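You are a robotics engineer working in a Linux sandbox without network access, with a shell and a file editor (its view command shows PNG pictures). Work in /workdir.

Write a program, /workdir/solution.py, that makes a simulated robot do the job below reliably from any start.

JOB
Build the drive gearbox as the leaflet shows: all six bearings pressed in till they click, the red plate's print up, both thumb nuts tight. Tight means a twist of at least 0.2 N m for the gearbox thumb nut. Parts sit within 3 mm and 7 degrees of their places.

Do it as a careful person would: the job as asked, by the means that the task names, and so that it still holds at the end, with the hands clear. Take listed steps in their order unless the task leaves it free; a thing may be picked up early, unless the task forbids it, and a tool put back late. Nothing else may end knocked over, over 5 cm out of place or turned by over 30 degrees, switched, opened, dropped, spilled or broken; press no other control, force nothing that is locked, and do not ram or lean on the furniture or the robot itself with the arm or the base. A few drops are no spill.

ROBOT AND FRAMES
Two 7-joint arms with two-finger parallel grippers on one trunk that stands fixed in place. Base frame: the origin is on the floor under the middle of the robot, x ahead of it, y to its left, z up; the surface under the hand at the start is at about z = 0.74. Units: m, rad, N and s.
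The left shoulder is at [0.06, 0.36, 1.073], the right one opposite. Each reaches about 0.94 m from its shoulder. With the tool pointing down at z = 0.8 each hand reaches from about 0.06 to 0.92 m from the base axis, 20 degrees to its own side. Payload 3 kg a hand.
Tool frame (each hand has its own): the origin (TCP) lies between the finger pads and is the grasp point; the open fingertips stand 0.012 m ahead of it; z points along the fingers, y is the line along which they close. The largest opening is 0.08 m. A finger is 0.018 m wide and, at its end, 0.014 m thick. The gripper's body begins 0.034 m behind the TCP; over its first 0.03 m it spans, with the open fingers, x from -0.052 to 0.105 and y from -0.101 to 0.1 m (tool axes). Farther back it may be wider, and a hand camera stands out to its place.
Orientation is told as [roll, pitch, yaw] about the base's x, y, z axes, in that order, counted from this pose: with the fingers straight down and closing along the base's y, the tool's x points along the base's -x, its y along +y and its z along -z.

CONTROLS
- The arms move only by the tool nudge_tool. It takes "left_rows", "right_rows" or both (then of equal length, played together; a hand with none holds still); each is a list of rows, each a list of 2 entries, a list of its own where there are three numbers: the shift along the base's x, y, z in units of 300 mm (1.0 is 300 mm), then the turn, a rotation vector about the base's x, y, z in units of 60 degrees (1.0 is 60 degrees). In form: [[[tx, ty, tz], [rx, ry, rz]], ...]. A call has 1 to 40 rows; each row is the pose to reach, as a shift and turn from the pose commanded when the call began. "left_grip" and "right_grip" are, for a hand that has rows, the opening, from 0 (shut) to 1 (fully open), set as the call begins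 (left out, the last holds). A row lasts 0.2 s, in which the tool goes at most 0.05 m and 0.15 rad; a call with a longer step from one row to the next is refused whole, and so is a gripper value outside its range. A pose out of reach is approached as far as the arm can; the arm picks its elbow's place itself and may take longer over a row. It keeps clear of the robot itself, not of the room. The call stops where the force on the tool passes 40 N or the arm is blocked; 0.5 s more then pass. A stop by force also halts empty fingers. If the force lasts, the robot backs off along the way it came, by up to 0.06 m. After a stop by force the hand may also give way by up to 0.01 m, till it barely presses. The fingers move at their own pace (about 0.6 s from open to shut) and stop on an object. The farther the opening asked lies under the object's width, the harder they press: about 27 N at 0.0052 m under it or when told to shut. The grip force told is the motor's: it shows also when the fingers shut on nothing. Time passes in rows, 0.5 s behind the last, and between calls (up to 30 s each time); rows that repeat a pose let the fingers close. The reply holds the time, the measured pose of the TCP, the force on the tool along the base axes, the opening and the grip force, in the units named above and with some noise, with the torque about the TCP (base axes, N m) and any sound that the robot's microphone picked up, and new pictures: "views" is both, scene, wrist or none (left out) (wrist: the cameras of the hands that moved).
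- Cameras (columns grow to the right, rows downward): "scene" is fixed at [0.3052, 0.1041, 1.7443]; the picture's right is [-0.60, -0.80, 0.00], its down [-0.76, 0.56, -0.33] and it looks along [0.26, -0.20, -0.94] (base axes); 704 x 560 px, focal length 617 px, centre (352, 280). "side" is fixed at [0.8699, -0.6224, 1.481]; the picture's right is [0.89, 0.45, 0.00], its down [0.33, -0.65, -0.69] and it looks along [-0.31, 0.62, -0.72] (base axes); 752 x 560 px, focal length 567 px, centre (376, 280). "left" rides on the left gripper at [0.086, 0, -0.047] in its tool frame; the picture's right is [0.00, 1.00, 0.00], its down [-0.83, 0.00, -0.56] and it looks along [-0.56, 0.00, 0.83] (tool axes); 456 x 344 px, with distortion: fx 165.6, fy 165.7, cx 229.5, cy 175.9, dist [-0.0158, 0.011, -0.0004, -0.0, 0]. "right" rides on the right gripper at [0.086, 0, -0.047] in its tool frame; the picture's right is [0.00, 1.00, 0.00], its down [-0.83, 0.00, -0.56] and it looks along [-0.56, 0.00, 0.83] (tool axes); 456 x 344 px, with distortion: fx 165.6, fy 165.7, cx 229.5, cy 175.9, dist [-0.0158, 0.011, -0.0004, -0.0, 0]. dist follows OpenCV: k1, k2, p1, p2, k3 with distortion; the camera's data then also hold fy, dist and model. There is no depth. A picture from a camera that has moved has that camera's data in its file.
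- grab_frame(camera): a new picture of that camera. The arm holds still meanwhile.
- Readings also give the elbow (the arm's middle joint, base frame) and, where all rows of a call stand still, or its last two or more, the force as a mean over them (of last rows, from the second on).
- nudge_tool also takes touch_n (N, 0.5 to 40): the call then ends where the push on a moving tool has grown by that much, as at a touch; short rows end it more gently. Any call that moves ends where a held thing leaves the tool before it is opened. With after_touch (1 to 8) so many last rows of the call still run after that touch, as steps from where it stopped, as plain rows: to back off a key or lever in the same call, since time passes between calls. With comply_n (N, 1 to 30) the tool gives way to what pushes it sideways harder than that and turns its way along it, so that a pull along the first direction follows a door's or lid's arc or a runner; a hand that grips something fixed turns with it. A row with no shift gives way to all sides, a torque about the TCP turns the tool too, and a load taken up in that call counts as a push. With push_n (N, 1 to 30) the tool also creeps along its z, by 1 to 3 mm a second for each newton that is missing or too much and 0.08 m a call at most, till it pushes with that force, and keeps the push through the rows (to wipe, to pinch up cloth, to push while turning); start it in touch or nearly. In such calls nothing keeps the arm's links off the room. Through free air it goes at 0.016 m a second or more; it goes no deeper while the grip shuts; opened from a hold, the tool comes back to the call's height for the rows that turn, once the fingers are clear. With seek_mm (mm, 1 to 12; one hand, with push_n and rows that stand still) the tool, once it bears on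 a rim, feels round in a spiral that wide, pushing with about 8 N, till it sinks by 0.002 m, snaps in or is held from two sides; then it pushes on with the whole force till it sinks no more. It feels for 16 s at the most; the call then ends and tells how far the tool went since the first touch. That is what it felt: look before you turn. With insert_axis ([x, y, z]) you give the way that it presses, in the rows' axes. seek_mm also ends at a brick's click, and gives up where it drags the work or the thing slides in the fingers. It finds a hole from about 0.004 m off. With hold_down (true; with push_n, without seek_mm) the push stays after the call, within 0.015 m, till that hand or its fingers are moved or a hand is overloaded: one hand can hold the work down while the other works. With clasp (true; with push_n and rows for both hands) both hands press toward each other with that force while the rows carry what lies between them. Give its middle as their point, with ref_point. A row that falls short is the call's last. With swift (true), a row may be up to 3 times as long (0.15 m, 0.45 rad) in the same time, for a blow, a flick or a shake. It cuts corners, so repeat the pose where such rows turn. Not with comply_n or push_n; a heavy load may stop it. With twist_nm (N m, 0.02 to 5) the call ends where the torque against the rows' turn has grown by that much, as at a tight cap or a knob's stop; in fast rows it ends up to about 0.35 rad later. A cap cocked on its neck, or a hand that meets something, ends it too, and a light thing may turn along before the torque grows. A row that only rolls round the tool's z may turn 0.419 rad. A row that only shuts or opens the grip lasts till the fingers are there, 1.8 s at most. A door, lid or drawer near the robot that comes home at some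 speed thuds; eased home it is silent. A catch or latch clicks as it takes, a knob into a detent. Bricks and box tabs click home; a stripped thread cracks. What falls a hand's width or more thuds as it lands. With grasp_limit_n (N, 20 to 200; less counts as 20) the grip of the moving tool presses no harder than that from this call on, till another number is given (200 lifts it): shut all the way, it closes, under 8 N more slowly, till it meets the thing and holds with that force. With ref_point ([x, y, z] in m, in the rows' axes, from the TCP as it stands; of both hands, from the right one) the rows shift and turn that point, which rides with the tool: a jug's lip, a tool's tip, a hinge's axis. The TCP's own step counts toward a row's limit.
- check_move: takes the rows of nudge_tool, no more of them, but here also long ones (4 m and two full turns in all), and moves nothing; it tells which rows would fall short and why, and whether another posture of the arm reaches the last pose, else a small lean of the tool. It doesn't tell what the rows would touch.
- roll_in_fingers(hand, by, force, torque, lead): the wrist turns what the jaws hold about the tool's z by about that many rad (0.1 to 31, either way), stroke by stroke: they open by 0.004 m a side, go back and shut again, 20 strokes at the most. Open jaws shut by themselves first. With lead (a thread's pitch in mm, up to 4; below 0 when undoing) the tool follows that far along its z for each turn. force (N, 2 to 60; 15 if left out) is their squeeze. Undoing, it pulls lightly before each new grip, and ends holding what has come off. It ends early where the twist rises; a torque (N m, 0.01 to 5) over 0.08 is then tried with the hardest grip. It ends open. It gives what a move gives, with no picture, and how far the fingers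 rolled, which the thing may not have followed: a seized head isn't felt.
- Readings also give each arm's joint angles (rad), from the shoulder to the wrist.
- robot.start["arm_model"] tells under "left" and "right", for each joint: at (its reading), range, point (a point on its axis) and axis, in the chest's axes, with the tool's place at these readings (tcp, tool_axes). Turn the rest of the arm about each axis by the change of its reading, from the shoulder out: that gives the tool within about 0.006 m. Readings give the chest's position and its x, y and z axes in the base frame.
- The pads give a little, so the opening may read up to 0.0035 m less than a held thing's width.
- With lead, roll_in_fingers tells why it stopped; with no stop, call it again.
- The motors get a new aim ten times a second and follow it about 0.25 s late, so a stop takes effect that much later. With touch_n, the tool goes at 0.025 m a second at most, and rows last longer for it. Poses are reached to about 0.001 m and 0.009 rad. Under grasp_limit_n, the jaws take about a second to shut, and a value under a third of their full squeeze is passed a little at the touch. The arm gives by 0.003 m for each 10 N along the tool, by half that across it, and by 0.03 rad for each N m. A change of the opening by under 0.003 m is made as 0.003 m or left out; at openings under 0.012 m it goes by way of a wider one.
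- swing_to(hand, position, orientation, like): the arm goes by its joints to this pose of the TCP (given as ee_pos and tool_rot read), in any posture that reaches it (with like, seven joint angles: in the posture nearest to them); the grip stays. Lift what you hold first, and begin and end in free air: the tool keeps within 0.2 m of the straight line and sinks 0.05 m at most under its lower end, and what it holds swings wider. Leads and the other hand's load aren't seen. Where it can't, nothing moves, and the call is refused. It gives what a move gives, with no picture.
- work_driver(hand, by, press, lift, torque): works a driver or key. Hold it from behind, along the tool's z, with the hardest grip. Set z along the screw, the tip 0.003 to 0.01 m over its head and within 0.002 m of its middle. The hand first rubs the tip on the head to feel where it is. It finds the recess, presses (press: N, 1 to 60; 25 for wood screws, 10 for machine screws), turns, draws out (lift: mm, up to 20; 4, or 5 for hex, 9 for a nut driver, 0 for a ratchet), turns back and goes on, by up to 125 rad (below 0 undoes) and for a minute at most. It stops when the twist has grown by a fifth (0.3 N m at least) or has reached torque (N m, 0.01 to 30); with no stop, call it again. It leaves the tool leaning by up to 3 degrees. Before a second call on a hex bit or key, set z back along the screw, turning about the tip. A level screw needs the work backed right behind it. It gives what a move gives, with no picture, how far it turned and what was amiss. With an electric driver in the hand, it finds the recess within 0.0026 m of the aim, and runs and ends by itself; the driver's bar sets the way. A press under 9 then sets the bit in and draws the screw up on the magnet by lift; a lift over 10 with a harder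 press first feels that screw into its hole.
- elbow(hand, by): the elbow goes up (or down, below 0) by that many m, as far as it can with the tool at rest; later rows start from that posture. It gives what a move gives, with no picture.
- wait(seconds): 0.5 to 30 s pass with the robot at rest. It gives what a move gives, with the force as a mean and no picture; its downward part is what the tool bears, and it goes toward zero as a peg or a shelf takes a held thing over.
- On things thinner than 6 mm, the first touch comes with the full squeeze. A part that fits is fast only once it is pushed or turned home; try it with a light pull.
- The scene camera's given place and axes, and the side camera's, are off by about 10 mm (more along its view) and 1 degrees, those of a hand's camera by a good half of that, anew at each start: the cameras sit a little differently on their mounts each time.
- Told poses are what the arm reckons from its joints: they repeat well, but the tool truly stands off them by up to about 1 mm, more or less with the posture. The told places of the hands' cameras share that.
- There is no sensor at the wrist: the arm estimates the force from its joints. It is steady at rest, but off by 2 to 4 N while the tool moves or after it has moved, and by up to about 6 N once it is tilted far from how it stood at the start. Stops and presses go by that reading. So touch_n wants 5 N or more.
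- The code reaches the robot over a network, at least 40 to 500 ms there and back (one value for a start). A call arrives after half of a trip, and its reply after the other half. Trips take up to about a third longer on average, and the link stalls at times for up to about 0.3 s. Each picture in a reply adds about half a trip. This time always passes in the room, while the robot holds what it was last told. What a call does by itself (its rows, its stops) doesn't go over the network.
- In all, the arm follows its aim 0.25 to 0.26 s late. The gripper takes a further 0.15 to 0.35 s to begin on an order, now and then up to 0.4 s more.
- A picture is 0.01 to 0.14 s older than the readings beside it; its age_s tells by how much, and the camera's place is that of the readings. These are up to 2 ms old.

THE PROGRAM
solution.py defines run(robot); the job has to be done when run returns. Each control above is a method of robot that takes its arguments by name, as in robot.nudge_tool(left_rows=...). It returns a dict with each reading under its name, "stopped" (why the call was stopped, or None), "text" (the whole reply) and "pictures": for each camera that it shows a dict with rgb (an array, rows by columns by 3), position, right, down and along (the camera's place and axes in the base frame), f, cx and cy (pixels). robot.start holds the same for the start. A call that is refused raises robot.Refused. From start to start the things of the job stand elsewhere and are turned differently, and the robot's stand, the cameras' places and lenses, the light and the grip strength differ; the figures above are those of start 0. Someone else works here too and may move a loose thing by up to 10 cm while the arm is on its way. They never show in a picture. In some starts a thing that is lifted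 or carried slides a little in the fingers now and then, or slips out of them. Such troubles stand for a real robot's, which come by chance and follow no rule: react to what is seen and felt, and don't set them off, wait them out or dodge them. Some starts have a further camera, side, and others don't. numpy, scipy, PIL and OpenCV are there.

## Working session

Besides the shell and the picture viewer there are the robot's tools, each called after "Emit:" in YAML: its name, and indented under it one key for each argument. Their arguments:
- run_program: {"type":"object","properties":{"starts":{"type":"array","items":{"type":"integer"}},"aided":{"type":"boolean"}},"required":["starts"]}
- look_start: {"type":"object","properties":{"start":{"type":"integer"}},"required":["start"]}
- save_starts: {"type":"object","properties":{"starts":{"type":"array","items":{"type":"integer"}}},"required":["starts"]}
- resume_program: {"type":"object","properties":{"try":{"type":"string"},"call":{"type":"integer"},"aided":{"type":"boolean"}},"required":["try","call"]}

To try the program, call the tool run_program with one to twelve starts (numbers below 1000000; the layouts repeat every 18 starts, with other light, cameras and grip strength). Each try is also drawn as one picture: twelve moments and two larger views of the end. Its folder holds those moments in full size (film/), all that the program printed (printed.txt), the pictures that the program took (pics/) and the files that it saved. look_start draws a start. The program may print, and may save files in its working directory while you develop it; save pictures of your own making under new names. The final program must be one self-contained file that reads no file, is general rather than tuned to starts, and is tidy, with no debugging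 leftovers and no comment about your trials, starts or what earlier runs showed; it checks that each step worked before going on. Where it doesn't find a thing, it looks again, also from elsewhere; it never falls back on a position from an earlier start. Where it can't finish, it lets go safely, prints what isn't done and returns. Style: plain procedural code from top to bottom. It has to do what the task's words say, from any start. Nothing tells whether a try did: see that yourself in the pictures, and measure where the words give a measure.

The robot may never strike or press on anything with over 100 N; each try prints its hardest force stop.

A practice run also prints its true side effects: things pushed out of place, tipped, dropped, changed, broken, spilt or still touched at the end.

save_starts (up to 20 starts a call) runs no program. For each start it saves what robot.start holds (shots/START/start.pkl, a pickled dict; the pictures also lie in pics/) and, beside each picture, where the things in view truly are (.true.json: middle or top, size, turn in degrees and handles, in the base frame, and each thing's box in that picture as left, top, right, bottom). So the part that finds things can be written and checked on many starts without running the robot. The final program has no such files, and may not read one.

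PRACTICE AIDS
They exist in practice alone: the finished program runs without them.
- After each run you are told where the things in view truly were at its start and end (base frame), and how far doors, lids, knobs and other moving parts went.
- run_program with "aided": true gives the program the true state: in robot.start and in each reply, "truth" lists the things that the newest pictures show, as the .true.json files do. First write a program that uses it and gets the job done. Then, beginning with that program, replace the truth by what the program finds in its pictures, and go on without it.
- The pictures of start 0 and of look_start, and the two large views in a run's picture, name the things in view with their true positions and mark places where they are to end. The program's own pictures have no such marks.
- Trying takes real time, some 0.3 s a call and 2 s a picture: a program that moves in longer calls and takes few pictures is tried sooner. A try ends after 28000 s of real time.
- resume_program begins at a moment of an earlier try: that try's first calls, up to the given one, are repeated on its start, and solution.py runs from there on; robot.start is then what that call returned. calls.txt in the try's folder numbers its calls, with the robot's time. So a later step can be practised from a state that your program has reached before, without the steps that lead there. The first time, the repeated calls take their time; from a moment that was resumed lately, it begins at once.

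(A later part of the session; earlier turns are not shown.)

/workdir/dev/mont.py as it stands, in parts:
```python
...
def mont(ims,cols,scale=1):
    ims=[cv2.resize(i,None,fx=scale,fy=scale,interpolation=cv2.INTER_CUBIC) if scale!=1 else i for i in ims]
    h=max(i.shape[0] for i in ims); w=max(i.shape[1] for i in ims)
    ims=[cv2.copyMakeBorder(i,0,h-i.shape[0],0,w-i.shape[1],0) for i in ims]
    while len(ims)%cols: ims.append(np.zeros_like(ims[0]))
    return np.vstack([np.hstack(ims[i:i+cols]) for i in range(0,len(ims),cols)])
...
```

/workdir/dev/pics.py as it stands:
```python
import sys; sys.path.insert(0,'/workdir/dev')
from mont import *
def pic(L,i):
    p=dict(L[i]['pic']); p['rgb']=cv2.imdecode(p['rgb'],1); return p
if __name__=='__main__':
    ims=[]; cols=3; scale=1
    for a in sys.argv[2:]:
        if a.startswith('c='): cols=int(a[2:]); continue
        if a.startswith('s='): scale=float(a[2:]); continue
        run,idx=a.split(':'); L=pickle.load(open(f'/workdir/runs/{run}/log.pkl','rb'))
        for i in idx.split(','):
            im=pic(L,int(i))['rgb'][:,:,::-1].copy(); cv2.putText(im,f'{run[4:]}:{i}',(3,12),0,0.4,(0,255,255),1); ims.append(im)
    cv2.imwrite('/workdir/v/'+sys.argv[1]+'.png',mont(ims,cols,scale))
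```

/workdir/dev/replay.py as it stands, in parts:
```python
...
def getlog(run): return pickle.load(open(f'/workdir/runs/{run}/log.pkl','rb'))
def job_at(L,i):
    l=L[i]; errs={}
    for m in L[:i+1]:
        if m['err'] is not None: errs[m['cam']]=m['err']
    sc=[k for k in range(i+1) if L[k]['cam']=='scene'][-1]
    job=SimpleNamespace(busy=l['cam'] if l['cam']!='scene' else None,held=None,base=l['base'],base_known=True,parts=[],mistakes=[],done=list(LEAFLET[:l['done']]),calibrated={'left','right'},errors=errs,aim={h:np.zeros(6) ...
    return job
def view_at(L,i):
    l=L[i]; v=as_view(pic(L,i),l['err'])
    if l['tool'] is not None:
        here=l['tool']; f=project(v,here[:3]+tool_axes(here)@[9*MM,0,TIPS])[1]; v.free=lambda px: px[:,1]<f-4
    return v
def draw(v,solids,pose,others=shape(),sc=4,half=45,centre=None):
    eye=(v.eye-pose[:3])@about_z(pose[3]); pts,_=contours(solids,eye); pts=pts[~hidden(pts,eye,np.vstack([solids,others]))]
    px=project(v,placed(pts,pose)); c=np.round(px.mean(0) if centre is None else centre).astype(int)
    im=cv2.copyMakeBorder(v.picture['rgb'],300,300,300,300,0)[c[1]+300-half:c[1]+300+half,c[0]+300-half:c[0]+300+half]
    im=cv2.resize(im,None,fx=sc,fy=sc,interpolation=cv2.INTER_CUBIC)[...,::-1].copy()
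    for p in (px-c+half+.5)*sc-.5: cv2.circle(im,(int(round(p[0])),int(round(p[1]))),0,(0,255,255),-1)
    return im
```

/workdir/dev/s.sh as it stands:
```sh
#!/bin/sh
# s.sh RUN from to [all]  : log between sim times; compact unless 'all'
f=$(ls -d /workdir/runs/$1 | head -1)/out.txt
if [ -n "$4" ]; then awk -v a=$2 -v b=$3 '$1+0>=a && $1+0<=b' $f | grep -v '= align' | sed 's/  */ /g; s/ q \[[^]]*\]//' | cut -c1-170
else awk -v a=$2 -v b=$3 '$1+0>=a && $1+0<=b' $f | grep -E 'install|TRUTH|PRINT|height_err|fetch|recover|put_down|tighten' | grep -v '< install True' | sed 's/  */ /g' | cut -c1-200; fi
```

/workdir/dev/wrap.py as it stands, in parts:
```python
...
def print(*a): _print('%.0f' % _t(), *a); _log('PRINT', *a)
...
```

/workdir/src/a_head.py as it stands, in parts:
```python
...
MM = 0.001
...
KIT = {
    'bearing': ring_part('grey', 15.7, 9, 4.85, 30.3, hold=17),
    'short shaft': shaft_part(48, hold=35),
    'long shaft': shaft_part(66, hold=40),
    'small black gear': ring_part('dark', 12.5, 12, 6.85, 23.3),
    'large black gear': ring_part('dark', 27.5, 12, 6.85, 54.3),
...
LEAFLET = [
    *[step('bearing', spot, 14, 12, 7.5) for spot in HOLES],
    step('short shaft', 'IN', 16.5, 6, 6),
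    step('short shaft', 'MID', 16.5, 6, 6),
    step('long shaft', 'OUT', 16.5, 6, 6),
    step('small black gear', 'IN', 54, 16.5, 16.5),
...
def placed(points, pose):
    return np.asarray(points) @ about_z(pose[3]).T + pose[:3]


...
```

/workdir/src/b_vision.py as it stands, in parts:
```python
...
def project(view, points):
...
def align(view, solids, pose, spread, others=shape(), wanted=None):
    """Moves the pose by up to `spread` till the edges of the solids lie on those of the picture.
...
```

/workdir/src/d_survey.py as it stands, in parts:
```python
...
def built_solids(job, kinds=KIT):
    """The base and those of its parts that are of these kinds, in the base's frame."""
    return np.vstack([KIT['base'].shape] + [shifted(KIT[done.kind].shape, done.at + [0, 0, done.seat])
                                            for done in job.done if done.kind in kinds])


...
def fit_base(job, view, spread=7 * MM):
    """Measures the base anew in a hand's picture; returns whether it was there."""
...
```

Emit:
run_program:
  starts: [0,9,13]
  aided: true

```text
start 0: the program ran to its end; ended at 357 s after 171 calls; force stops 0; side effects: none; picture: runs/016_start0/film.png
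truly, at the start (base frame, m): gearbox base middle [0.534, -0.107, 0.771], turned 175.0 degrees; front plate middle [0.76, -0.086, 0.757], turned -90.0 degrees; short gear shaft middle [0.616, -0.03, 0.764], turned 147.0 degrees; short gear shaft middle [0.555, 0.093, 0.764], turned -4.0 degrees; long gear shaft middle [0.671, 0.146, 0.78], turned -103.0 degrees; small black gear middle [0.627, -0.364, 0.746], turned -166.0 degrees; large black gear middle [0.491, -0.346, 0.746], turned -131.0 degrees; small bronze gear middle [0.611, 0.062, 0.746], turned 18.0 degrees; large bronze gear middle [0.456, -0.231, 0.746], turned 8.0 degrees; white spacer middle [0.715, -0.355, 0.747], turned 74.0 degrees; white spacer middle [0.567, -0.322, 0.747], turned -93.0 degrees; blue standoff middle [0.574, 0.003, 0.755], turned -43.0 degrees; blue standoff middle [0.572, -0.237, 0.755], turned -131.0 degrees; gearbox bearing middle [0.764, 0.218, 0.745], turned 150.0 degrees; gearbox bearing middle [0.692, 0.031, 0.745], turned -173.0 degrees; gearbox bearing middle [0.651, -0.288, 0.745], turned 123.0 degrees
truly, at the end (base frame, m): gearbox base middle [0.534, -0.107, 0.771], turned 175.0 degrees; front plate middle [0.377, -0.202, 0.75], turned -58.0 degrees; short gear shaft middle [0.631, -0.059, 0.746], turned -153.0 degrees; short gear shaft middle [0.555, 0.093, 0.764], turned -4.0 degrees; long gear shaft middle [0.671, 0.146, 0.78], turned -103.0 degrees; small black gear middle [0.627, -0.364, 0.746], turned -166.0 degrees; large black gear middle [0.491, -0.346, 0.746], turned -131.0 degrees; small bronze gear middle [0.611, 0.062, 0.746], turned 18.0 degrees; large bronze gear middle [0.456, -0.231, 0.746], turned 8.0 degrees; white spacer middle [0.715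, -0.355, 0.747], turned 74.0 degrees; white spacer middle [0.568, -0.322, 0.747], turned -93.0 degrees; blue standoff middle [0.454, -0.115, 0.769], turned 97.0 degrees; blue standoff middle [0.613, -0.1, 0.769], turned 150.0 degrees; gearbox bearing middle [0.764, 0.218, 0.745], turned 150.0 degrees; gearbox bearing middle [0.692, 0.031, 0.745], turned -173.0 degrees; gearbox bearing middle [0.651, -0.288, 0.745], turned 123.0 degrees
217 Step 3: the arm fell short.
223 Step 3: stopped in row 8 (right hand): the held thing left the tool; the commanded pose is now the measured one.
244 Step 3: no hand can bring the plate to its place.
270 Step 3: no hand can bring the plate to its place.
309 Step 3: the arm fell short.
348 Step 3: the plate is not between the fingers.
357 Not done: plate at MID.
357 Not done: bearing at MID.
357 Not done: nut at IN stud.
357 Not done: nut at OUT stud.

start 9: the program ran to its end; ended at 578 s after 407 calls; force stops 0; side effects: none; picture: runs/016_start9/film.png
truly, at the start (base frame, m): gearbox base middle [0.483, -0.242, 0.771], turned -3.0 degrees; front plate middle [0.764, -0.013, 0.757], turned -81.0 degrees; short gear shaft middle [0.57, 0.059, 0.764], turned -121.0 degrees; short gear shaft middle [0.628, 0.091, 0.764], turned -13.0 degrees; long gear shaft middle [0.65, 0.232, 0.78], turned -86.0 degrees; small black gear middle [0.54, 0.015, 0.746], turned -3.0 degrees; large black gear middle [0.389, -0.092, 0.746], turned -85.0 degrees; small bronze gear middle [0.446, 0.064, 0.746], turned -143.0 degrees; large bronze gear middle [0.709, -0.238, 0.746], turned 168.0 degrees; white spacer middle [0.528, -0.07, 0.747], turned -42.0 degrees; white spacer middle [0.614, -0.249, 0.747], turned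 8.0 degrees; blue standoff middle [0.745, 0.145, 0.755], turned -92.0 degrees; blue standoff middle [0.597, -0.176, 0.755], turned -98.0 degrees; gearbox bearing middle [0.561, 0.156, 0.745], turned -103.0 degrees; gearbox bearing middle [0.614, 0.011, 0.745], turned -82.0 degrees; gearbox bearing middle [0.593, -0.071, 0.745], turned -164.0 degrees
truly, at the end (base frame, m): gearbox base middle [0.483, -0.242, 0.771], turned -4.0 degrees; front plate middle [0.485, -0.243, 0.786], turned -3.0 degrees; short gear shaft middle [0.57, 0.059, 0.764], turned -121.0 degrees; short gear shaft middle [0.628, 0.091, 0.764], turned -13.0 degrees; long gear shaft middle [0.65, 0.232, 0.78], turned -86.0 degrees; small black gear middle [0.54, 0.015, 0.746], turned -3.0 degrees; large black gear middle [0.389, -0.092, 0.746], turned -85.0 degrees; small bronze gear middle [0.446, 0.064, 0.746], turned -143.0 degrees; large bronze gear middle [0.709, -0.238, 0.746], turned 168.0 degrees; white spacer middle [0.528, -0.07, 0.747], turned -42.0 degrees; white spacer middle [0.614, -0.249, 0.747], turned 8.0 degrees; blue standoff middle [0.564, -0.234, 0.769], turned -79.0 degrees; blue standoff middle [0.405, -0.252, 0.769], turned -2.0 degrees; gearbox bearing middle [0.561, 0.156, 0.745], turned -103.0 degrees; gearbox bearing middle [0.614, 0.011, 0.745], turned -82.0 degrees; gearbox bearing middle [0.593, -0.071, 0.745], turned -164.0 degrees
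356 Step 5: the nut does not go on at IN stud.
381 Step 5: no nut where it was seen.
546 Step 6: no hand can bring the nut to its place.
551 Step 6: no hand can bring the nut to its place.
551 Step 6: no hand can bring the nut to its place.
551 Step 6: no hand can bring the nut to its place.
551 Step 6: no hand can bring the nut to its place.
551 Step 6: no hand can bring the nut to its place.
551 Step 6: no hand can bring the nut to its place.
551 Step 6: no hand can bring the nut to its place.
551 Step 6: no hand can bring the nut to its place.
551 Step 6: no hand can bring the nut to its place.
551 Step 6: no hand can bring the nut to its place.
551 Step 6: no hand can bring the nut to its place.
551 Step 6: no hand can bring the nut to its place.
551 Step 6: no hand can bring the nut to its place.
551 Not done: nut at OUT stud.

start 13: the program ran to its end; ended at 432 s after 202 calls; force stops 1, the hardest at 40 N; side effects: none; picture: runs/016_start13/film.png
truly, at the start (base frame, m): gearbox base middle [0.503, 0.042, 0.771], turned 37.0 degrees; front plate middle [0.776, 0.073, 0.757], turned -83.0 degrees; short gear shaft middle [0.697, 0.261, 0.764], turned 76.0 degrees; short gear shaft middle [0.642, 0.355, 0.764], turned 110.0 degrees; long gear shaft middle [0.665, 0.197, 0.78], turned -83.0 degrees; small black gear middle [0.701, -0.269, 0.746], turned -179.0 degrees; large black gear middle [0.526, -0.189, 0.746], turned -62.0 degrees; small bronze gear middle [0.736, -0.223, 0.746], turned -2.0 degrees; large bronze gear middle [0.653, -0.205, 0.746], turned 177.0 degrees; white spacer middle [0.524, -0.266, 0.747], turned -19.0 degrees; white spacer middle [0.636, -0.05, 0.747], turned 177.0 degrees; blue standoff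 middle [0.456, 0.24, 0.755], turned 33.0 degrees; blue standoff middle [0.599, -0.105, 0.755], turned 155.0 degrees; gearbox bearing middle [0.554, 0.352, 0.745], turned -59.0 degrees; gearbox bearing middle [0.686, 0.006, 0.745], turned -25.0 degrees; gearbox bearing middle [0.8, 0.312, 0.745], turned -5.0 degrees
truly, at the end (base frame, m): gearbox base middle [0.503, 0.042, 0.771], turned 37.0 degrees; front plate middle [0.649, -0.038, 0.749], turned -111.0 degrees; short gear shaft middle [0.697, 0.261, 0.764], turned 76.0 degrees; short gear shaft middle [0.642, 0.355, 0.764], turned 110.0 degrees; long gear shaft middle [0.665, 0.197, 0.78], turned -83.0 degrees; small black gear middle [0.701, -0.269, 0.746], turned -179.0 degrees; large black gear middle [0.526, -0.189, 0.746], turned -62.0 degrees; small bronze gear middle [0.736, -0.223, 0.746], turned -2.0 degrees; large bronze gear middle [0.653, -0.205, 0.746], turned 177.0 degrees; white spacer middle [0.524, -0.266, 0.747], turned -19.0 degrees; white spacer middle [0.65, -0.033, 0.747], turned -168.0 degrees; blue standoff middle [0.45, -0.017, 0.769], turned -94.0 degrees; blue standoff middle [0.559, 0.102, 0.769], turned -34.0 degrees; gearbox bearing middle [0.554, 0.352, 0.745], turned -59.0 degrees; gearbox bearing middle [0.701, 0.002, 0.745], turned -46.0 degrees; gearbox bearing middle [0.8, 0.312, 0.745], turned -5.0 degrees
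89 Step 1: the standoff is not between the fingers.
240 Step 3: no plate where it was seen.
266 Step 3: the plate is not between the fingers.
292 Step 3: the plate is not between the fingers.
316 Step 3: stopped in row 1 (right hand): the force on the tool passed its limit at 40 N (the readings are from after the stop); the commanded pose is now the measured one.
339 Step 3: no plate where it was seen.
362 Step 3: no plate where it was seen.
386 Step 3: no plate where it was seen.
410 Step 3: no plate where it was seen.
432 Not done: plate at MID.
432 Not done: bearing at MID.
432 Not done: nut at IN stud.
432 Not done: nut at OUT stud.
```

```bash
cd /workdir; grep -h "now li" runs/016_start9/out.txt | head -2 | sed 's/.*\[.stopped/stopped/'; dev/s.sh 016_start0 165 226 all | grep -v '> let_go'; echo; dev/s.sh 016_start13 185 242 all
```

```text
stopped in row 6 (right hand): the force on the tool changed by as much as was asked; the commanded pose now lies on the row's line, as far along as the tool got"]
stopped in row 7 (left hand): the force on the tool changed by as much as was asked; the commanded pose now lies on the row's line, as far along as the tool got"]
 166.2 offset [ 0.3 -20.2 -14.6 -1570.4] 0.017
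 166.2 > put_down [ 620. -280. 740. -2428.9]
 166.2 . r 10 [ 635.2 -266.1 775. ] [ -2. -5. -855.] F [-0.1 -0.6 -2.1] T0.08 w17.0 
 169.1 . r 2 [ 635.3 -266.1 765.3] [ -5. -7. -855.] F [-1.5 -0.1 7.3] T0.13 w17.0 
 170.3 . r 6 {'touch_n': 7} [ 635.6 -266.1 765.4] [ -3. -5. -855.] F [-0.3 0.1 1.8] T0.12 w17.0 ['stopped in row 4 (']
 171.9 . r 4 [ 634.9 -266.7 765.2] [ -3. -5. -855.] F [ 0. -0.2 1. ] T0.12 w25.9 
 173.9 . r 2 [ 635.3 -266.7 774.9] [ -3. -5. -855.] F [ 0.9 -0.5 0.5] T0.01 w25.9 
 175.1 < install False
 175.1 > install plate@MID
 175.1 = choose plate@MID -> (plate/right[ 635.8 -266.3 753.9 2287. 0. 0. ] c0.5 1.484)
 175.1 > look_at plate/right[ 635.8 -266.3 753.9 2287. 0. 0. ] c0.5
 175.1 . r 24 [ 635. -266.1 829.6] [ 4. 2. 2283.] F [0.4 0. 0.4] T-0.02 w25.9 
 180.7 . r 1 [ 635. -266.1 829.7] [ 4. 2. 2281.] F [ 0.4 -0.1 0.4] T-0.02 w25.9 
 181.7 # picture 23 right call 99
 181.7 = find_slab plate [ 620.5 -279.6 740. -2425.4] 0.02 -> ([ 613.9 -277.9 740. 706.9] 0.8038)
 181.7 < look_at False
 181.7 < install False
 181.7 > install plate@MID
 181.7 = choose plate@MID -> (plate/right[ 603.5 -294.1 765.4 -874. 0. 0. ] c0.5 1.484)
 181.7 > look_at plate/right[ 603.5 -294.1 765.4 -874. 0. 0. ] c0.5
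 181.7 . r 24 [ 602.9 -294.4 830.2] [ 3. -4. -876.] F [-0.7 -0.3 -0.1] T0.01 w25.9 
 188.6 . r 1 [ 602.8 -294.6 829.9] [ 2. -4. -874.] F [-0.6 -0.2 -0.1] T0.01 w25.9 
 189.6 # picture 24 right call 102
 189.6 = find_slab plate [ 619. -281.1 751.5 696.8] 0.02 -> ([ 619. -282.6 751.5 -2407.5] 0.936)
 189.6 < look_at False
 189.6 < install False
 189.6 > install plate@MID
 189.6 = choose plate@MID -> (plate/right[ 634. -269. 765.4 2304.9 0. 0. ] c0.5 1.484)
 189.6 > look_at plate/right[ 634. -269. 765.4 2304.9 0. 0. ] c0.5
 189.6 . r 24 [ 633. -269. 829.6] [ 2. -2. 2304.] F [0.6 0.9 0.1] T-0.05 w25.9 
 196.5 . r 1 [ 633. -269. 829.8] [ 2. 2. 2304.] F [0.2 1.1 0.4] T-0.06 w25.9 
 197.5 # picture 25 right call 105
 197.5 = find_slab plate [ 619. -282.6 751.5 -2407.5] 0.02 -> ([ 618.4 -281.6 751.5 -2447. ] 0.919)
 197.5 < look_at True
 197.5 > take plate/right[ 634. -269. 765.4 2304.9 0. 0. ] c0.5
 197.5 . r 4 [ 633.9 -269.5 778.5] [ 2. 2. 2265.] F [-0.1 0.4 0.5] T0.19 w25.9 
 200.1 . r 4 [ 633.1 -269.5 769.3] [ 2. 2. 2265.] F [ 0.7 -1. 0.3] T0.12 w25.9 
 201.7 . r 1 [ 633.8 -268.4 768.4] [ 2. 2. 2265.] F [ 0.7 -1.1 0.4] T0.13 w25.9 
 202.7 . r 2 [ 634.1 -268.5 767.1] [ 2. 2. 2265.] F [ 0.8 -1.4 0.2] T0.13 w25.9 
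 203.9 . r 2 [ 634. -268.5 767. ] [ 2. 2. 2265.] F [ 0.5 -1.3 0.3] T0.09 w17.0 
 205.5 offset [ -0.6 20.2 -14.6 -4712. ] 0.017
 205.5 . r 9 [ 556.4 -110.3 849.8] [ -2. 2. 1487.] F [ 0.2 0.3 -0.1] T0.02 w17.0 
 208.2 > aim_at plate@MID
 208.2 . r 1 [ 556.6 -110.5 849.4] [ -2. 2. 1487.] F [ 0.5 0. -0.3] T0.04 w17.0 
 209.2 # picture 26 right call 113
 209.2 < aim_at [ 537.1 -109.1 803.3 3056.2]
 209.2 > enter plate@MID [ 537.1 -109.1 803.3 3056.2] 1.484
 209.2 . r 40 [ 558.9 -109.8 837. ] [ 2. -2. -1386.] F [-0.1 -0.1 -0.7] T-0.03 w17.0 ['right hand out of reach, approached as far as the arm can: row 26 (row 26: joint 7 
 216.2 . r 6 [ 558.8 -109.6 837.4] [ 2. -3. -1377.] F [-0.2 -0.6 -1. ] T0.00 w17.0 ['right hand out of ']
 217.2 PRINT Step 3: the arm fell short.
 217.2 > recover
 217.2 . r 1 [ 558.8 -109.6 837.4] [ 2. -3. -1377.] F [-0.1 -0.6 -1. ] T0.00 w17.0 
 218.2 > put_down [ 540. 60. 740. -821.2]
 218.2 . r 11 [532.3 24.4 777.6] [ 2. 2. -2095.] F [ 0.6 0.3 -0.1] T0.01 w0.0 ['stopped in row 8 (right hand): the held thing left the tool; the commanded pose is now the
 222.8 PRINT Step 3: stopped in row 8 (right hand): the held thing left the tool; the commanded pose is now the measured one.
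 222.8 > recover
 222.8 > survey
 222.8 . r 8 [532.1 24.3 980. ] [ 1. 4. -2089.] F [-0.6 -0.4 1.1] T-0.11 w0.0 
 225.4 . r 0 [ 300.3 -529.6 999.8] [-4. 0. -2.] F [0.6 1. 0.4] T-0.11 w0.0 

 185.5 . l 1 [559.4 101.5 831.5] [ -2. -4. 900.] F [ 0.6 0.4 -0.1] T-0.13 w15.4 
 186.7 . l 1 [559.5 101.7 832.9] [ -2. -3. 909.] F [ 0.6 0.8 -0.9] T-0.09 w15.4 
 187.8 . l 5 {'touch_n': 7} [559.7 101.9 830.9] [ -2. -3. 909.] F [0.2 1.3 0.3] T-0.11 w15.4 ['stopped in row 3 (']
 189.3 . l 1 [559.2 102.5 832.9] [ -2. -3. 909.] F [ 0.6 0.9 -1.2] T-0.08 w15.4 
 190.4 . l 2 [557.8 100.9 833. ] [ -2. -3. 909.] F [ 0.6 1.7 -0.2] T-0.11 w15.4 
 191.8 . l 1 [557.8 100.9 833. ] [ -2. -3. 909.] F [ 0.6 1.7 -0.1] T-0.12 w15.4 
 192.9 . l 1 [558.7 100.2 832.7] [ -2. -3. 901.] F [ 0.2 1. -0.5] T-0.10 w15.4 
 194.0 . l 1 [558.6 100.2 832.7] [ -2. -3. 901.] F [ 0.3 1. -0.6] T-0.09 w15.4 
 195.2 . l 5 {'touch_n': 7} [557.8 100.3 825.6] [ -2. -3. 901.] F [-0.8 -0.1 1.7] T0.00 w15.4 
 197.1 < enter True
 197.1 > slide_home standoff@OUT stud
 197.1 . l 31 {'touch_n': 7} [558.1 100.4 782.2] [ -2. -3. 901.] F [-0.8 0.2 5.1] T-0.01 w15.4 
 204.2 < slide_home True
 204.2 > let_go
 204.2 . l 4 [558.1 100.4 782.1] [ -2. -3. 909.] F [ 0.2 -0.1 2.6] T-0.02 w24.3 
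 205.9 . l 3 [557.9 100.3 801.8] [ -2. -3. 909.] F [0.5 0.4 1.2] T-0.04 w24.3 
 207.4 . l 6 [559.2 100.7 863.4] [ -2. -3. 909.] F [ 0.3 -0.5 0.7] T0.06 w24.3 
 209.5 # picture 23 left call 111
 209.5 = height_error standoff@OUT stud -> 0.001321
 209.5 < install True
 209.5 TRUTH [('blue standoff', [0.559, 0.102, 0.769], [0.754, 0.783], -34.0, 0)]
 209.5 > install plate@MID
 209.5 = choose plate@MID -> None
 209.5 > fetch plate@MID
 209.5 = choose_fetch plate@MID -> (plate/left[772.2 96.9 767.9 121. 0. 0. ] c0.1 [ 640. -60. 740. -1797.5])
 209.5 > look_at plate/left[772.2 96.9 767.9 121. 0. 0. ] c0.1
 209.5 . l 7 [772.1 97.7 829.9] [ -4. 0. 122.] F [-0.5 0.8 0.2] T0.12 w27.3 
 214.7 . l 1 [771.9 97.7 829.6] [ -4. 0. 124.] F [-0.5 0.9 0. ] T0.10 w27.3 
 215.9 # picture 24 left call 114
 215.9 = find_slab plate [ 774.7 76.8 754. -1449.8] 0.02 -> ([ 775.8 76. 754. -1447.1] 0.918)
 215.9 < look_at True
 215.9 > take plate/left[772.2 96.9 767.9 121. 0. 0. ] c0.1
 215.9 . l 4 [773. 96.6 779.9] [ -4. 2. 124.] F [1. 1.4 0.1] T-0.13 w27.3 
 219.1 . l 4 [773.6 96.8 770.4] [ -4. 0. 124.] F [-0.2 0.9 0. ] T0.11 w27.3 
 220.8 . l 3 [773.6 96.5 766.7] [ -4. 2. 124.] F [-0.4 0.5 0.1] T0.19 w27.3 
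 222.3 . l 2 [773.7 96.4 767. ] [ -4. 2. 124.] F [-0.4 0.1 0.1] T0.18 w16.7 
 223.9 offset [ 0.1 -20.2 -13.8 -1572.5] 0.0167
 223.9 > put_down [ 640. -60. 740. -1797.5]
 223.9 . l 10 [644.5 -39.6 774. ] [ 2. 0. -220.] F [ 1.1 -0.6 -0.9] T0.15 w16.7 
 226.8 . l 2 [645.3 -40.3 766.1] [ -2. 0. -222.] F [-1.2 2.3 9.4] T0.28 w16.7 
 228.2 . l 6 {'touch_n': 7} [645.2 -39.9 766. ] [ -2. -4. -221.] F [0.7 0.2 0.7] T0.22 w16.7 ['stopped in row 5 (']
 230.0 > let_go
 230.0 . l 4 [644.1 -39.5 765.9] [ -2. -4. -221.] F [1.5 0.2 0.4] T0.11 w25.7 
 231.9 . l 2 [644.6 -39.4 776.5] [ -3. -4. -220.] F [ 0.5 0.5 -0.5] T0.05 w25.7 
 233.2 < install False
 233.2 > install plate@MID
 233.2 = choose plate@MID -> (plate/left[ 645.3 -39.9 753.9 -3364.3 0. 0. ] c0.5 -0.9271)
 233.2 > look_at plate/left[ 645.3 -39.9 753.9 -3364.3 0. 0. ] c0.5
 233.2 . l 24 [644. -39.6 829.7] [ -2. 5. 2915.] F [-0.3 -0.1 -1. ] T-0.23 w25.7 
 239.0 . l 1 [644.1 -39.7 829.8] [ -2. 5. 2917.] F [-0.3 -0.1 -0.9] T-0.22 w25.7 
 240.2 # picture 25 left call 126
 240.2 = find_slab plate [ 640.8 -59.7 740. -1793.5] 0.02 -> ([ 633.7 -59.6 740. -1753.8] 0.8167)
 240.2 PRINT Step 3: no plate where it was seen.
 240.2 > recover
 240.2 > survey
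 240.2 . l 5 [644.4 -39.7 979.1] [ 0. 7. 2916.] F [ 0.3 1.1 -1.2] T0.07 w25.7 
```

```bash
cd /workdir && dev/s.sh 016_start9 175 252 all | grep -v '> let_go' | cut -c1-120 | grep -v ' \. . 1 '; echo ...; dev/s.sh 016_start9 252 357 all | grep -E 'touch_n|aim_at|offset|picture' | cut -c1-80
```

```text
 176.0 # picture 24 right call 111
 176.0 = height_error plate@MID -> 7.302e-05
 176.0 < install True
 176.0 TRUTH [('front plate', [0.484, -0.242, 0.786], [0.783, 0.79], -3.0, 0)]
 176.0 > install bearing@MID
 176.0 = choose bearing@MID -> (bearing/right[ 836.9 -241.5 757. 418. 0. 0. ] c6.7 0.4619)
 176.0 > look_at bearing/right[ 836.9 -241.5 757. 418. 0. 0. ] c6.7
 176.0 . r 9 [ 836.8 -241.7 829.8] [ 4. 2. 419.] F [-1. 0.6 -0.5] T-0.01 w40.7 
 180.0 # picture 25 right call 114
 180.0 = find_part bearing [ 836.9 -241.5 740. 0. ] 0.012 -> ([ 837.9 -243. 740. 0. ] 0.9986)
 180.0 < look_at True
 180.0 > take bearing/right[ 836.9 -241.5 757. 418. 0. 0. ] c6.7
 180.0 . r 5 [ 837.8 -243.3 770.1] [ 2. 0. 421.] F [-0.9 -0.4 1. ] T-0.11 w40.7 
 181.8 . r 4 [ 837.9 -242.7 760.5] [ 2. 2. 419.] F [-0.9 0.5 0.1] T-0.07 w40.7 
 183.2 . r 3 [ 837.9 -243. 756.4] [ 2. 2. 419.] F [-1.1 0.6 0.5] T-0.06 w40.7 
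 184.4 . r 2 [ 837.8 -242.9 756.2] [ 2. 2. 419.] F [-1. 0.5 0.4] T-0.07 w30.1 
 185.8 offset [ 0.1 0. -16.2 -419. ] 0.0301
 185.8 . r 20 [ 482.9 -241.7 841.9] [ 0. 3. 464.] F [ 0.2 0.4 -0.2] T0.06 w30.1 
 190.5 > aim_at bearing@MID
 191.3 # picture 26 right call 121
 191.3 < aim_at [ 482.8 -241.9 794. -58.3]
 191.3 > enter bearing@MID [ 482.8 -241.9 794. -58.3] 0.4619
 191.3 . r 2 [ 483. -241.7 820.5] [ -1. 2. 464.] F [-1.2 0.3 0. ] T-0.08 w30.1 
 193.0 . r 3 [ 483.2 -241.8 814.6] [ 0. 3. 464.] F [-0.6 0.2 -0.4] T-0.19 w30.1 
 194.2 . r 7 {'touch_n': 7} [ 482.8 -241.7 804.7] [ 0. 3. 464.] F [-0.8 -0.5 -0.4] T-0.03 w30.1 
 196.2 < enter True
 196.2 > slide_home bearing@MID
 197.0 < slide_home True
 197.0 . r 4 [ 482.8 -241.8 804.8] [ 0. 3. 464.] F [-0.9 -0.5 -0.2] T-0.04 w39.2 
 198.8 . r 2 [ 483. -241.9 814.8] [ 0. 4. 462.] F [-1.9 0.1 -0.4] T-0.13 w39.2 
 200.0 > press_bearing bearing@MID
 200.8 . r 2 [ 483.1 -242.1 816.5] [ 0. 3. 464.] F [-1.5 0.4 0. ] T-0.20 w14.3 
 202.0 . r 2 [ 482.9 -242.1 810.6] [ 0. 4. 463.] F [-1.5 1. -1.6] T-0.06 w14.3 
 203.0 . r 6 {'touch_n': 7} [ 482.8 -241.7 805.5] [ 0. 4. 464.] F [-1.5 0.1 0.8] T-0.03 w14.3 ['stopped in row 6 (']
 204.8 . r 8 {'touch_n': 40} [ 483.2 -241.8 804.3] [ -2. 4. 462.] F [-7.1 -2.1 22.6] T-0.05 w14.3 ['heard: snap']
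 207.0 . r 4 [ 482.9 -241.9 810.1] [ 0. 4. 462.] F [-2.2 -0.5 0. ] T0.07 w14.3 
 208.4 < press_bearing True
 208.4 . r 4 [ 482.4 -242.4 842.1] [ 0. -7. 463.] F [-2.6 0.4 -0.1] T-0.07 w14.3 
 209.8 # picture 27 right call 135
 209.8 = height_error bearing@MID -> 7.461e-05
 209.8 < install True
 209.8 TRUTH []
 209.8 > install nut@IN stud
 209.8 = choose nut@IN stud -> (nut/right[449.8 269.3 757.5 482.9 0. 0. ] c0.0 3.345)
 209.8 > look_at nut/right[449.8 269.3 757.5 482.9 0. 0. ] c0.0
 209.8 . r 12 [448.5 268.7 829.4] [ -2. 0. 483.] F [-1.1 -1.3 0. ] T-0.10 w34.1 
 214.7 # picture 28 right call 138
 214.7 = find_part nut [449.8 269.3 740. 0. ] 0.012 -> ([452.5 271.5 740. 0. ] 1)
 214.7 < look_at True
 214.7 > take nut/right[449.8 269.3 757.5 482.9 0. 0. ] c0.0
 214.7 . r 5 [452.3 271.9 773.3] [ 0. -2. 482.] F [-0.6 -0.3 0. ] T-0.06 w34.1 
 216.5 . r 5 [452.1 271.6 760.7] [ 0. -2. 482.] F [-1.9 -0.6 -0.2] T-0.10 w34.1 
 218.1 . r 3 [452.1 271.4 756.6] [ 0. -2. 482.] F [-1.6 -0.9 -0.4] T-0.05 w34.1 
 219.3 . r 2 [452.1 271.4 756.5] [ 0. -2. 482.] F [-1.5 -1.1 -0.5] T-0.05 w24.6 
 220.7 offset [ 0.4 0. -16.5 -482. ] 0.0246
 220.7 . r 25 [ 407.4 -251.6 852. ] [ 2. -4. -2941.] F [-1.5 0.5 0. ] T-0.03 w24.6 
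 226.4 > aim_at nut@IN stud
 227.2 # picture 29 right call 145
 227.2 < aim_at [ 406.7 -251.6 803.3 -60.1]
 227.2 > enter nut@IN stud [ 406.7 -251.6 803.3 -60.1] 3.345
 227.2 . r 2 [ 406.5 -251.7 830. ] [ 2. -4. -2943.] F [-1.2 0.4 0.5] T-0.07 w24.6 
 228.7 . r 3 [ 406.9 -252.1 823.6] [ 2. -4. -2943.] F [-0.2 0.9 -0.1] T-0.03 w24.6 
 232.3 . r 7 {'touch_n': 7} [ 407.6 -251.4 820.4] [ 2. -4. -2942.] F [-1.2 0.3 1. ] T-0.11 w24.6 ['stopped in row 4 (']
 234.6 . r 2 [ 405.8 -251.4 822.4] [ 0. 2. -2936.] F [-1.3 0. -0.5] T-0.05 w24.6 
 236.4 . r 6 {'touch_n': 7} [ 405.7 -251.7 820.4] [ 0. 2. -2936.] F [-0.2 -0.6 -1.1] T-0.11 w24.6 ['stopped in row 4 (']
 238.6 . r 2 [ 408.3 -251.5 822.1] [ 0. 2. -2936.] F [-1.5 -0.8 -1.8] T0.04 w24.6 
 239.6 . r 6 {'touch_n': 7} [ 408.5 -251.7 820.3] [ 0. 2. -2936.] F [-1.7 -0.7 -0.4] T-0.04 w24.6 ['stopped in row 3 (']
 241.6 . r 2 [ 406.7 -252.5 822.3] [ 0. 2. -2944.] F [-2.1 -0.2 0.2] T-0.16 w24.6 
 242.6 . r 6 {'touch_n': 7} [ 406.9 -252.3 820.3] [ 0. 2. -2944.] F [-2.1 0.4 -0.1] T-0.11 w24.6 ['stopped in row 3 (']
 244.7 . r 2 [ 407.3 -249.9 821.9] [ 2. -7. -2936.] F [-0.3 0. -0.1] T-0.03 w24.6 
 248.2 . r 6 {'touch_n': 7} [ 407.4 -250.8 820.2] [ 2. -7. -2936.] F [-2. -0.8 -0.1] T-0.02 w24.6 ['stopped in row 3 (']
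 250.3 . r 2 [ 407.8 -251.7 822.2] [ 0. 2. -2944.] F [-2. 0.6 -0.5] T-0.14 w24.6 
...
 253.7 . r 6 {'touch_n': 7} [ 407.4 -253.2 820.4] [ 0. 2. -2936.] F [-1.7 0.2 0.
 259.2 . r 6 {'touch_n': 7} [ 406.2 -250.9 820.4] [ 0. 0. -2936.] F [-0.9 -0.4 1
 264.7 . r 6 {'touch_n': 7} [ 404.3 -252.4 819.8] [ 0. 0. -2936.] F [-1.2 0.2 0.
 270.7 . r 6 {'touch_n': 7} [ 408.1 -250.5 820. ] [ -4. 0. -2941.] F [-0.9 -0.5 
 273.8 . r 6 {'touch_n': 7} [ 407.3 -253.4 820.3] [ -4. 0. -2932.] F [-1.3 -0.4 
 277.0 . r 6 {'touch_n': 7} [ 406.7 -249.1 820.2] [ 5. 2. -2941.] F [-2.2 -1.2 0
 282.5 . r 6 {'touch_n': 7} [ 409. -252.4 819.9] [ -3. 0. -2932.] F [-3.1 -0.6 1
 287.2 . r 6 {'touch_n': 7} [ 405.6 -250.9 820.2] [ 5. 2. -2941.] F [-1.8 0.4 0.
 291.1 > aim_at nut@IN stud
 291.9 # picture 30 right call 212
 291.9 < aim_at [ 406.8 -251.5 803.3 -60.1]
 294.6 . r 7 {'touch_n': 7} [ 406.9 -251.7 820.1] [ 0. -7. -2939.] F [-0.6 0. -0
 300.4 . r 6 {'touch_n': 7} [ 406.5 -251.9 820.1] [ -4. 2. -2934.] F [-0.5 0. 0.
 305.9 . r 6 {'touch_n': 7} [ 408.7 -250.8 820.1] [ -4. 2. -2943.] F [-1.3 0.8 -
 311.4 . r 6 {'touch_n': 7} [ 407.1 -252.2 819.9] [ 7. -2. -2941.] F [-1.6 -0.7 
 317.2 . r 5 {'touch_n': 7} [ 407.8 -250.5 820. ] [ -2. 2. -2934.] F [-0.9 -0.2 
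 322.7 . r 6 {'touch_n': 7} [ 407.8 -253.2 820. ] [ -2. 2. -2936.] F [-2.5 0. 0.
 326.5 . r 6 {'touch_n': 7} [ 406.8 -250.2 820. ] [ 0. -7. -2943.] F [-1.4 -0.6 
 331.4 . r 6 {'touch_n': 7} [ 406. -253.2 820.1] [ -2. 2. -2935.] F [-1.1 0. 0.3
 337.0 . r 6 {'touch_n': 7} [ 408.1 -250. 819.9] [ 7. 4. -2944.] F [-0.6 0. 0.2]
 341.8 . r 6 {'touch_n': 7} [ 407.2 -253.1 820.2] [ -2. 2. -2936.] F [-0.1 0.4 -
 345.0 . r 6 {'touch_n': 7} [ 406.9 -250. 820. ] [ 0. -7. -2943.] F [-2.7 -0.8 0
 349.7 . r 6 {'touch_n': 7} [ 408.8 -252.4 820. ] [ -2. 2. -2943.] F [-0.9 -0.6 
 353.7 . r 6 {'touch_n': 7} [ 405.7 -250.9 819.9] [ -2. 2. -2934.] F [-0.9 0.4 0
```

```bash
cd /workdir && dev/s.sh 016_start9 395 548 all | cut -c1-130 | grep -vE 'w3[0-9]\.[0-9] $' | awk '!/ \. . 1 /|| /w24/' | head -130
```

```text
 397.0 . l 2 [666.7 23.7 757.8] [ 4. 0. 25.] F [0.9 0.5 0.6] T-0.04 w24.6 
 398.2 offset [ -0.1 0. -17.8 -25. ] 0.0246
 398.2 . l 27 [ 406.2 -252.4 852.8] [ 0. 2. -2934.] F [ 0.3 1. -0.3] T0.13 w24.6 
 404.3 > aim_at nut@IN stud
 404.3 . l 1 [ 406.5 -252.2 852.9] [ 0. 4. -2942.] F [ 0.2 0.6 -0.4] T0.13 w24.6 
 405.1 # picture 35 left call 304
 405.1 < aim_at [ 404.4 -252.1 803.3 -58.5]
 405.1 > enter nut@IN stud [ 404.4 -252.1 803.3 -58.5] -2.94
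 405.1 . l 2 [ 404. -253. 831.3] [ 0. 4. -2942.] F [1.5 1.3 0.6] T-0.02 w24.6 
 406.6 . l 3 [ 404. -252.8 824.4] [ 0. 2. -2942.] F [1.4 0.4 1.1] T-0.02 w24.6 
 407.8 . l 1 [ 404.1 -252.8 824.4] [ 0. 2. -2942.] F [1.4 0.4 1.1] T-0.05 w24.6 
 408.6 . l 1 [ 404.6 -251.5 825.5] [ 0. 2. -2942.] F [1.1 0.1 0.5] T0.00 w24.6 
 409.5 . l 1 [ 403.5 -251.9 825.4] [ 0. 2. -2934.] F [1.5 0.6 0.7] T0.06 w24.6 
 410.3 . l 7 {'touch_n': 7} [ 404.2 -252.1 819.5] [ 0. 2. -2934.] F [0.5 1.9 0.8] T-0.06 w24.6 ['stopped in row 7 (']
 412.4 . l 1 [ 404.2 -252.3 821.6] [ 0. 2. -2934.] F [0.1 1.1 0.4] T-0.08 w24.6 
 413.2 . l 2 [ 403.3 -252.5 821.5] [ 0. 2. -2943.] F [0.5 1. 0.3] T-0.09 w24.6 
 414.2 . l 4 {'touch_n': 7} [ 403.8 -252.3 819.8] [ 0. 2. -2943.] F [1.3 1.6 0.4] T0.00 w24.6 ['stopped in row 4 (']
 415.8 . l 1 [ 403.5 -252.6 821.9] [ 0. 2. -2943.] F [ 0.8 1.3 -0.6] T0.00 w24.6 
 416.6 . l 2 [ 404.6 -252. 821.6] [ 0. 2. -2943.] F [ 0.5 0.5 -0.6] T-0.14 w24.6 
 417.6 . l 1 [ 404.7 -252.1 821.6] [ 2. -4. -2938.] F [ 0.6 0.3 -1.1] T0.04 w24.6 
 418.4 . l 1 [ 405.3 -251.9 822. ] [ 2. -2. -2938.] F [ 1.3 0.4 -1. ] T0.05 w24.6 
 419.2 . l 5 {'touch_n': 7} [ 405.1 -252. 819.7] [ 0. -2. -2938.] F [0.9 0.1 0. ] T-0.03 w24.6 ['stopped in row 5 (']
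 421.0 . l 1 [ 405.1 -252.1 822.3] [ 2. -2. -2938.] F [ 0.5 -0.4 -0.5] T-0.12 w24.6 
 421.8 . l 2 [ 404.3 -253.1 821.7] [ 0. -2. -2938.] F [ 0.9 0.1 -0.1] T-0.03 w24.6 
 422.8 . l 5 {'touch_n': 7} [ 404.7 -253.1 820.5] [ 0. -2. -2938.] F [0.5 0.2 0.5] T0.05 w24.6 ['stopped in row 5 (']
 424.4 . l 1 [ 404.5 -253. 822.2] [ 2. -2. -2938.] F [ 1.1 0.6 -0.1] T-0.04 w24.6 
 425.2 . l 2 [ 404.6 -250.9 822.1] [ 2. -2. -2938.] F [ 0.6 0.8 -0.3] T-0.01 w24.6 
 426.2 . l 5 {'touch_n': 7} [ 404.3 -250.9 814.9] [ 2. -4. -2938.] F [ 0.3 -1.2 -0.3] T0.03 w24.6 
 427.8 < enter True
 427.8 > slide_home nut@IN stud
 427.8 . l 1 {'touch_n': 7} [ 404.2 -250.8 813.2] [ 2. -2. -2938.] F [-0.6 0.2 -1.2] T0.16 w24.6 
 428.6 < slide_home True
 428.6 > tighten nut@IN stud
 428.6 . l 3 [ 404.2 -250.8 813.1] [ 2. -2. -2938.] F [-2.5 5.1 10.1] T0.18 w24.6 
 429.8 . l 4 {'twist_nm': 0.25} [ 404.4 -250.6 813. ] [ -2. 2. 2028.] F [-2.7 8.4 10.9] T-0.19 w24.6 
 431.2 TOTAL 0.20933219251572316 False
 431.2 . l 2 [ 404.5 -250.4 813. ] [ -2. 4. 2028.] F [-1.1 4.7 2.7] T-0.06 w24.6 
 437.6 # picture 36 left call 331
 437.6 BASE [ 481.4 -241.9 739.3 -60.7] [([0.483, -0.242, 0.771], -3.0)]
 437.6 . l 1 [ 404.1 -250.7 807.6] [ 0. 3. 544.] F [1. 1.6 0.4] T-0.14 w24.9 
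 439.1 . l 2 [ 404.1 -250.8 807.6] [ -2. 3. 543.] F [-1. 5.2 9.3] T-0.13 w24.9 
 440.1 . l 13 {'twist_nm': 0.25} [ 404.6 -251. 806.6] [ -2. 3. 2026.] F [0.7 4.4 9.5] T-0.04 w24.9 
 445.3 TOTAL 0.9732403471800772 False
 445.3 . l 1 [ 404.6 -251.1 806.6] [ 0. 2. 2026.] F [1.8 1.7 2. ] T-0.03 w24.9 
 451.4 . l 1 [ 403.8 -251.1 807.2] [ 0. -2. 541.] F [-0.5 2.4 -0.3] T-0.07 w24.4 
 452.4 . l 2 [ 403.8 -251.1 807.2] [ 0. -2. 541.] F [-2.3 6. 8.8] T-0.06 w24.4 
 453.4 . l 13 {'twist_nm': 0.25} [ 404.9 -251.2 806.3] [ 0. 1. 2021.] F [-1.7 4.3 7.8] T-0.04 w24.4 
 457.0 TOTAL 1.737944276559891 False
 457.0 . l 1 [ 404.9 -251.2 806.3] [ 0. 2. 2023.] F [0.2 2. 2.5] T-0.01 w24.4 
 462.4 . l 1 [ 403.9 -251.2 807.4] [ -3. 3. 541.] F [0.8 1.2 0.8] T0.11 w24.6 
 464.1 . l 2 [ 403.9 -251.2 807.4] [ -5. 3. 541.] F [-1.4 5.3 10.2] T0.12 w24.6 
 465.1 . l 13 {'twist_nm': 0.25} [ 404.9 -251.8 806.8] [ -3. 7. 2024.] F [1. 1.4 7.5] T-0.06 w24.4 
 468.3 TOTAL 2.502170741110429 False
 468.3 . l 2 [ 404.8 -251.7 806.9] [ -2. 5. 2024.] F [ 2.3 -1.2 0.2] T-0.05 w24.4 
 474.4 # picture 37 left call 350
 474.4 BASE [ 481.2 -242. 739.9 -57.8] [([0.483, -0.242, 0.771], -4.0)]
 474.4 . l 1 [ 404.3 -250.8 807.3] [ -2. 4. 542.] F [ 1.2 0.6 -0.8] T-0.07 w24.4 
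 475.9 . l 2 [ 404.4 -250.8 807.2] [ -3. 2. 542.] F [-0.9 4.8 8.8] T-0.07 w24.4 
 477.0 . l 13 {'twist_nm': 0.25} [ 404.7 -250.8 806.6] [ -2. 4. 2023.] F [-0.3 3.7 8.2] T-0.04 w24.4 
 480.2 TOTAL 3.266556360604058 False
 480.2 . l 1 [ 404.7 -250.8 806.6] [ -2. 4. 2025.] F [ 1.1 -0.2 0.3] T-0.02 w24.4 
 485.6 . l 1 [ 404.4 -250.7 807.6] [ -2. 3. 541.] F [1.3 0.6 0.1] T-0.13 w24.4 
 486.9 . l 2 [ 404.4 -250.7 807.5] [ -2. 3. 541.] F [-1.2 5.7 10.4] T-0.12 w24.4 
 487.9 . l 13 {'twist_nm': 0.25} [ 404.6 -251. 806.8] [ 0. 2. 2026.] F [-2.2 4.4 8.5] T0.03 w24.2 
 492.0 TOTAL 4.030464515268412 False
 492.0 . l 2 [ 404.6 -251. 806.8] [ 0. 2. 2026.] F [-1.1 1.5 2.9] T0.00 w24.2 
 497.7 . l 1 [ 404.4 -251.5 808. ] [ -2. 4. 541.] F [1.2 0. 1.4] T0.06 w24.6 
 498.7 . l 2 [ 404.4 -251.5 808. ] [ -3. 4. 541.] F [0.5 1.9 9.6] T0.05 w24.6 
 499.7 . l 13 {'twist_nm': 0.25} [ 404.8 -251.6 807.2] [ -2. 7. 2023.] F [ 0.8 1.1 10.7] T-0.01 w24.6 
 502.9 TOTAL 4.794850134762042 False
 502.9 . l 2 [ 404.7 -251.2 807.2] [ -2. 7. 2023.] F [ 2.7 -3.1 0.3] T0.06 w24.6 
 508.5 # picture 38 left call 369
 508.5 BASE [ 481. -242.6 739.8 -58.9] [([0.483, -0.242, 0.771], -3.0)]
 508.5 . l 1 [ 404.3 -250.9 807.4] [ -2. 3. 543.] F [ 2. -0.1 -0.9] T-0.07 w24.6 
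 510.1 . l 2 [ 404.3 -250.9 807.4] [ -2. 3. 543.] F [-0.7 5.3 8.6] T-0.05 w24.6 
 511.1 . l 13 {'twist_nm': 0.25} [ 404.5 -251.1 806.8] [ -2. 4. 2023.] F [-0.7 2.9 7.1] T-0.07 w24.6 
 514.7 TOTAL 5.559235754255671 False
 514.7 . l 2 [ 404.5 -251.1 806.8] [ -2. 4. 2023.] F [ 0.8 0.8 -0.1] T0.00 w24.6 
 520.3 . l 1 [ 404.3 -251.2 807.4] [ -3. 3. 538.] F [ 0.8 1.9 -1.2] T-0.18 w24.6 
 521.5 . l 2 [ 404.4 -251.3 807.4] [ -3. 3. 538.] F [-1.5 6.4 8.2] T-0.19 w24.6 
 522.5 . l 13 {'twist_nm': 0.25} [ 404.3 -251.2 806.3] [ 0. -2. -2208.] F [-1.8 -1.2 0.2] T-0.04 w24.6 ['stopped in row 9 (left ha
 525.7 TOTAL 5.99700593797111 True
 525.7 . l 4 [ 404.3 -250.8 806.3] [ 0. 0. -2277.] F [-1.9 0.2 0.4] T-0.07 w24.6 
 527.1 . l 4 [ 404.3 -250.8 806.3] [ 0. -2. -2339.] F [0.9 1.1 0.1] T0.00 w24.6 
 529.3 . l 4 [ 404.2 -251.2 806.3] [ 2. 0. -2395.] F [-2.3 2.5 0.4] T-0.05 w24.6 
 530.7 . l 4 [ 404.4 -251.3 806.5] [ 2. 0. -2456.] F [-3.1 2.3 0.6] T0.07 w24.6 
 532.1 . l 4 [ 404.4 -250.8 806.3] [ 2. 0. -2513.] F [ 0.9 0.7 -0.2] T0.13 w24.6 
 533.5 . l 4 [ 404.4 -251. 806.4] [ 0. 0. -2578.] F [ 1.7 1.7 -1.3] T0.11 w24.6 
 534.9 . l 4 [ 404.3 -250.7 806.5] [ 0. 0. -2637.] F [ 1.1 2.2 -0.6] T0.22 w24.6 
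 536.3 . l 4 [ 404.3 -250.9 806.5] [ -2. 0. -2693.] F [-0.8 3.7 -0.8] T0.03 w24.6 
 537.7 . l 1 [ 404.4 -250.6 806.9] [ -2. -2. -2697.] F [-1.4 1.6 -0.5] T0.04 w24.6 
 543.4 # picture 39 left call 390
 543.4 BASE [ 481.3 -242.1 739.3 -54.8] [([0.483, -0.242, 0.771], -4.0)]
 545.8 # picture 40 left call 392
 545.8 = height_error nut@IN stud -> 0.002401
 545.8 < tighten True
 545.8 < install True
 545.8 TRUTH []
 545.8 > install nut@OUT stud
 545.8 = choose nut@OUT stud -> None
 545.8 > fetch nut@OUT stud
 545.8 PRINT Step 6: no hand can bring the nut to its place.
 545.8 > recover
 545.8 > survey
```

```bash
cd /workdir && cat > dev/t14.py <<'E'
exec(open('/workdir/dev/replay.py').read())
L=getlog('016_start9'); ims=[]
for i in (29,30,35):
    l=L[i]; v=view_at(L,i); job=job_at(L,i); job.done=[LEAFLET[k] for k in (12,13,14,16)]
    here=l['tool']; off=l['held'][1]; pose=np.r_[placed(off[:3],here),0]
    fit_base(job,v); print(job.base*1000)
    c=project(v,placed([-75.8*MM,-14*MM,0.0633],job.base))
    im=draw(v,built_solids(job),job.base,sc=7,half=32,centre=c); ims.append(im)
    ims.append(draw(v,KIT['nut'].shape,pose,sc=5,half=45))
    print(align(v,KIT['nut'].shape,pose,[3*MM,3*MM,0,0])[0]*1000-pose*1000)
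cv2.imwrite('v/a.png',mont(ims[0::2]+ims[1::2],3))
E
python dev/t14.py
```

```text
[ 483.2 -242.1  740.2  -60.1]
[1.6 0.3 0.  0. ]
[ 483.3 -242.1  740.2  -60.1]
[1.2 0.  0.  0. ]
[ 480.8 -242.6  739.3  -58.5]
[-2.6 -1.5  0.   0. ]
```

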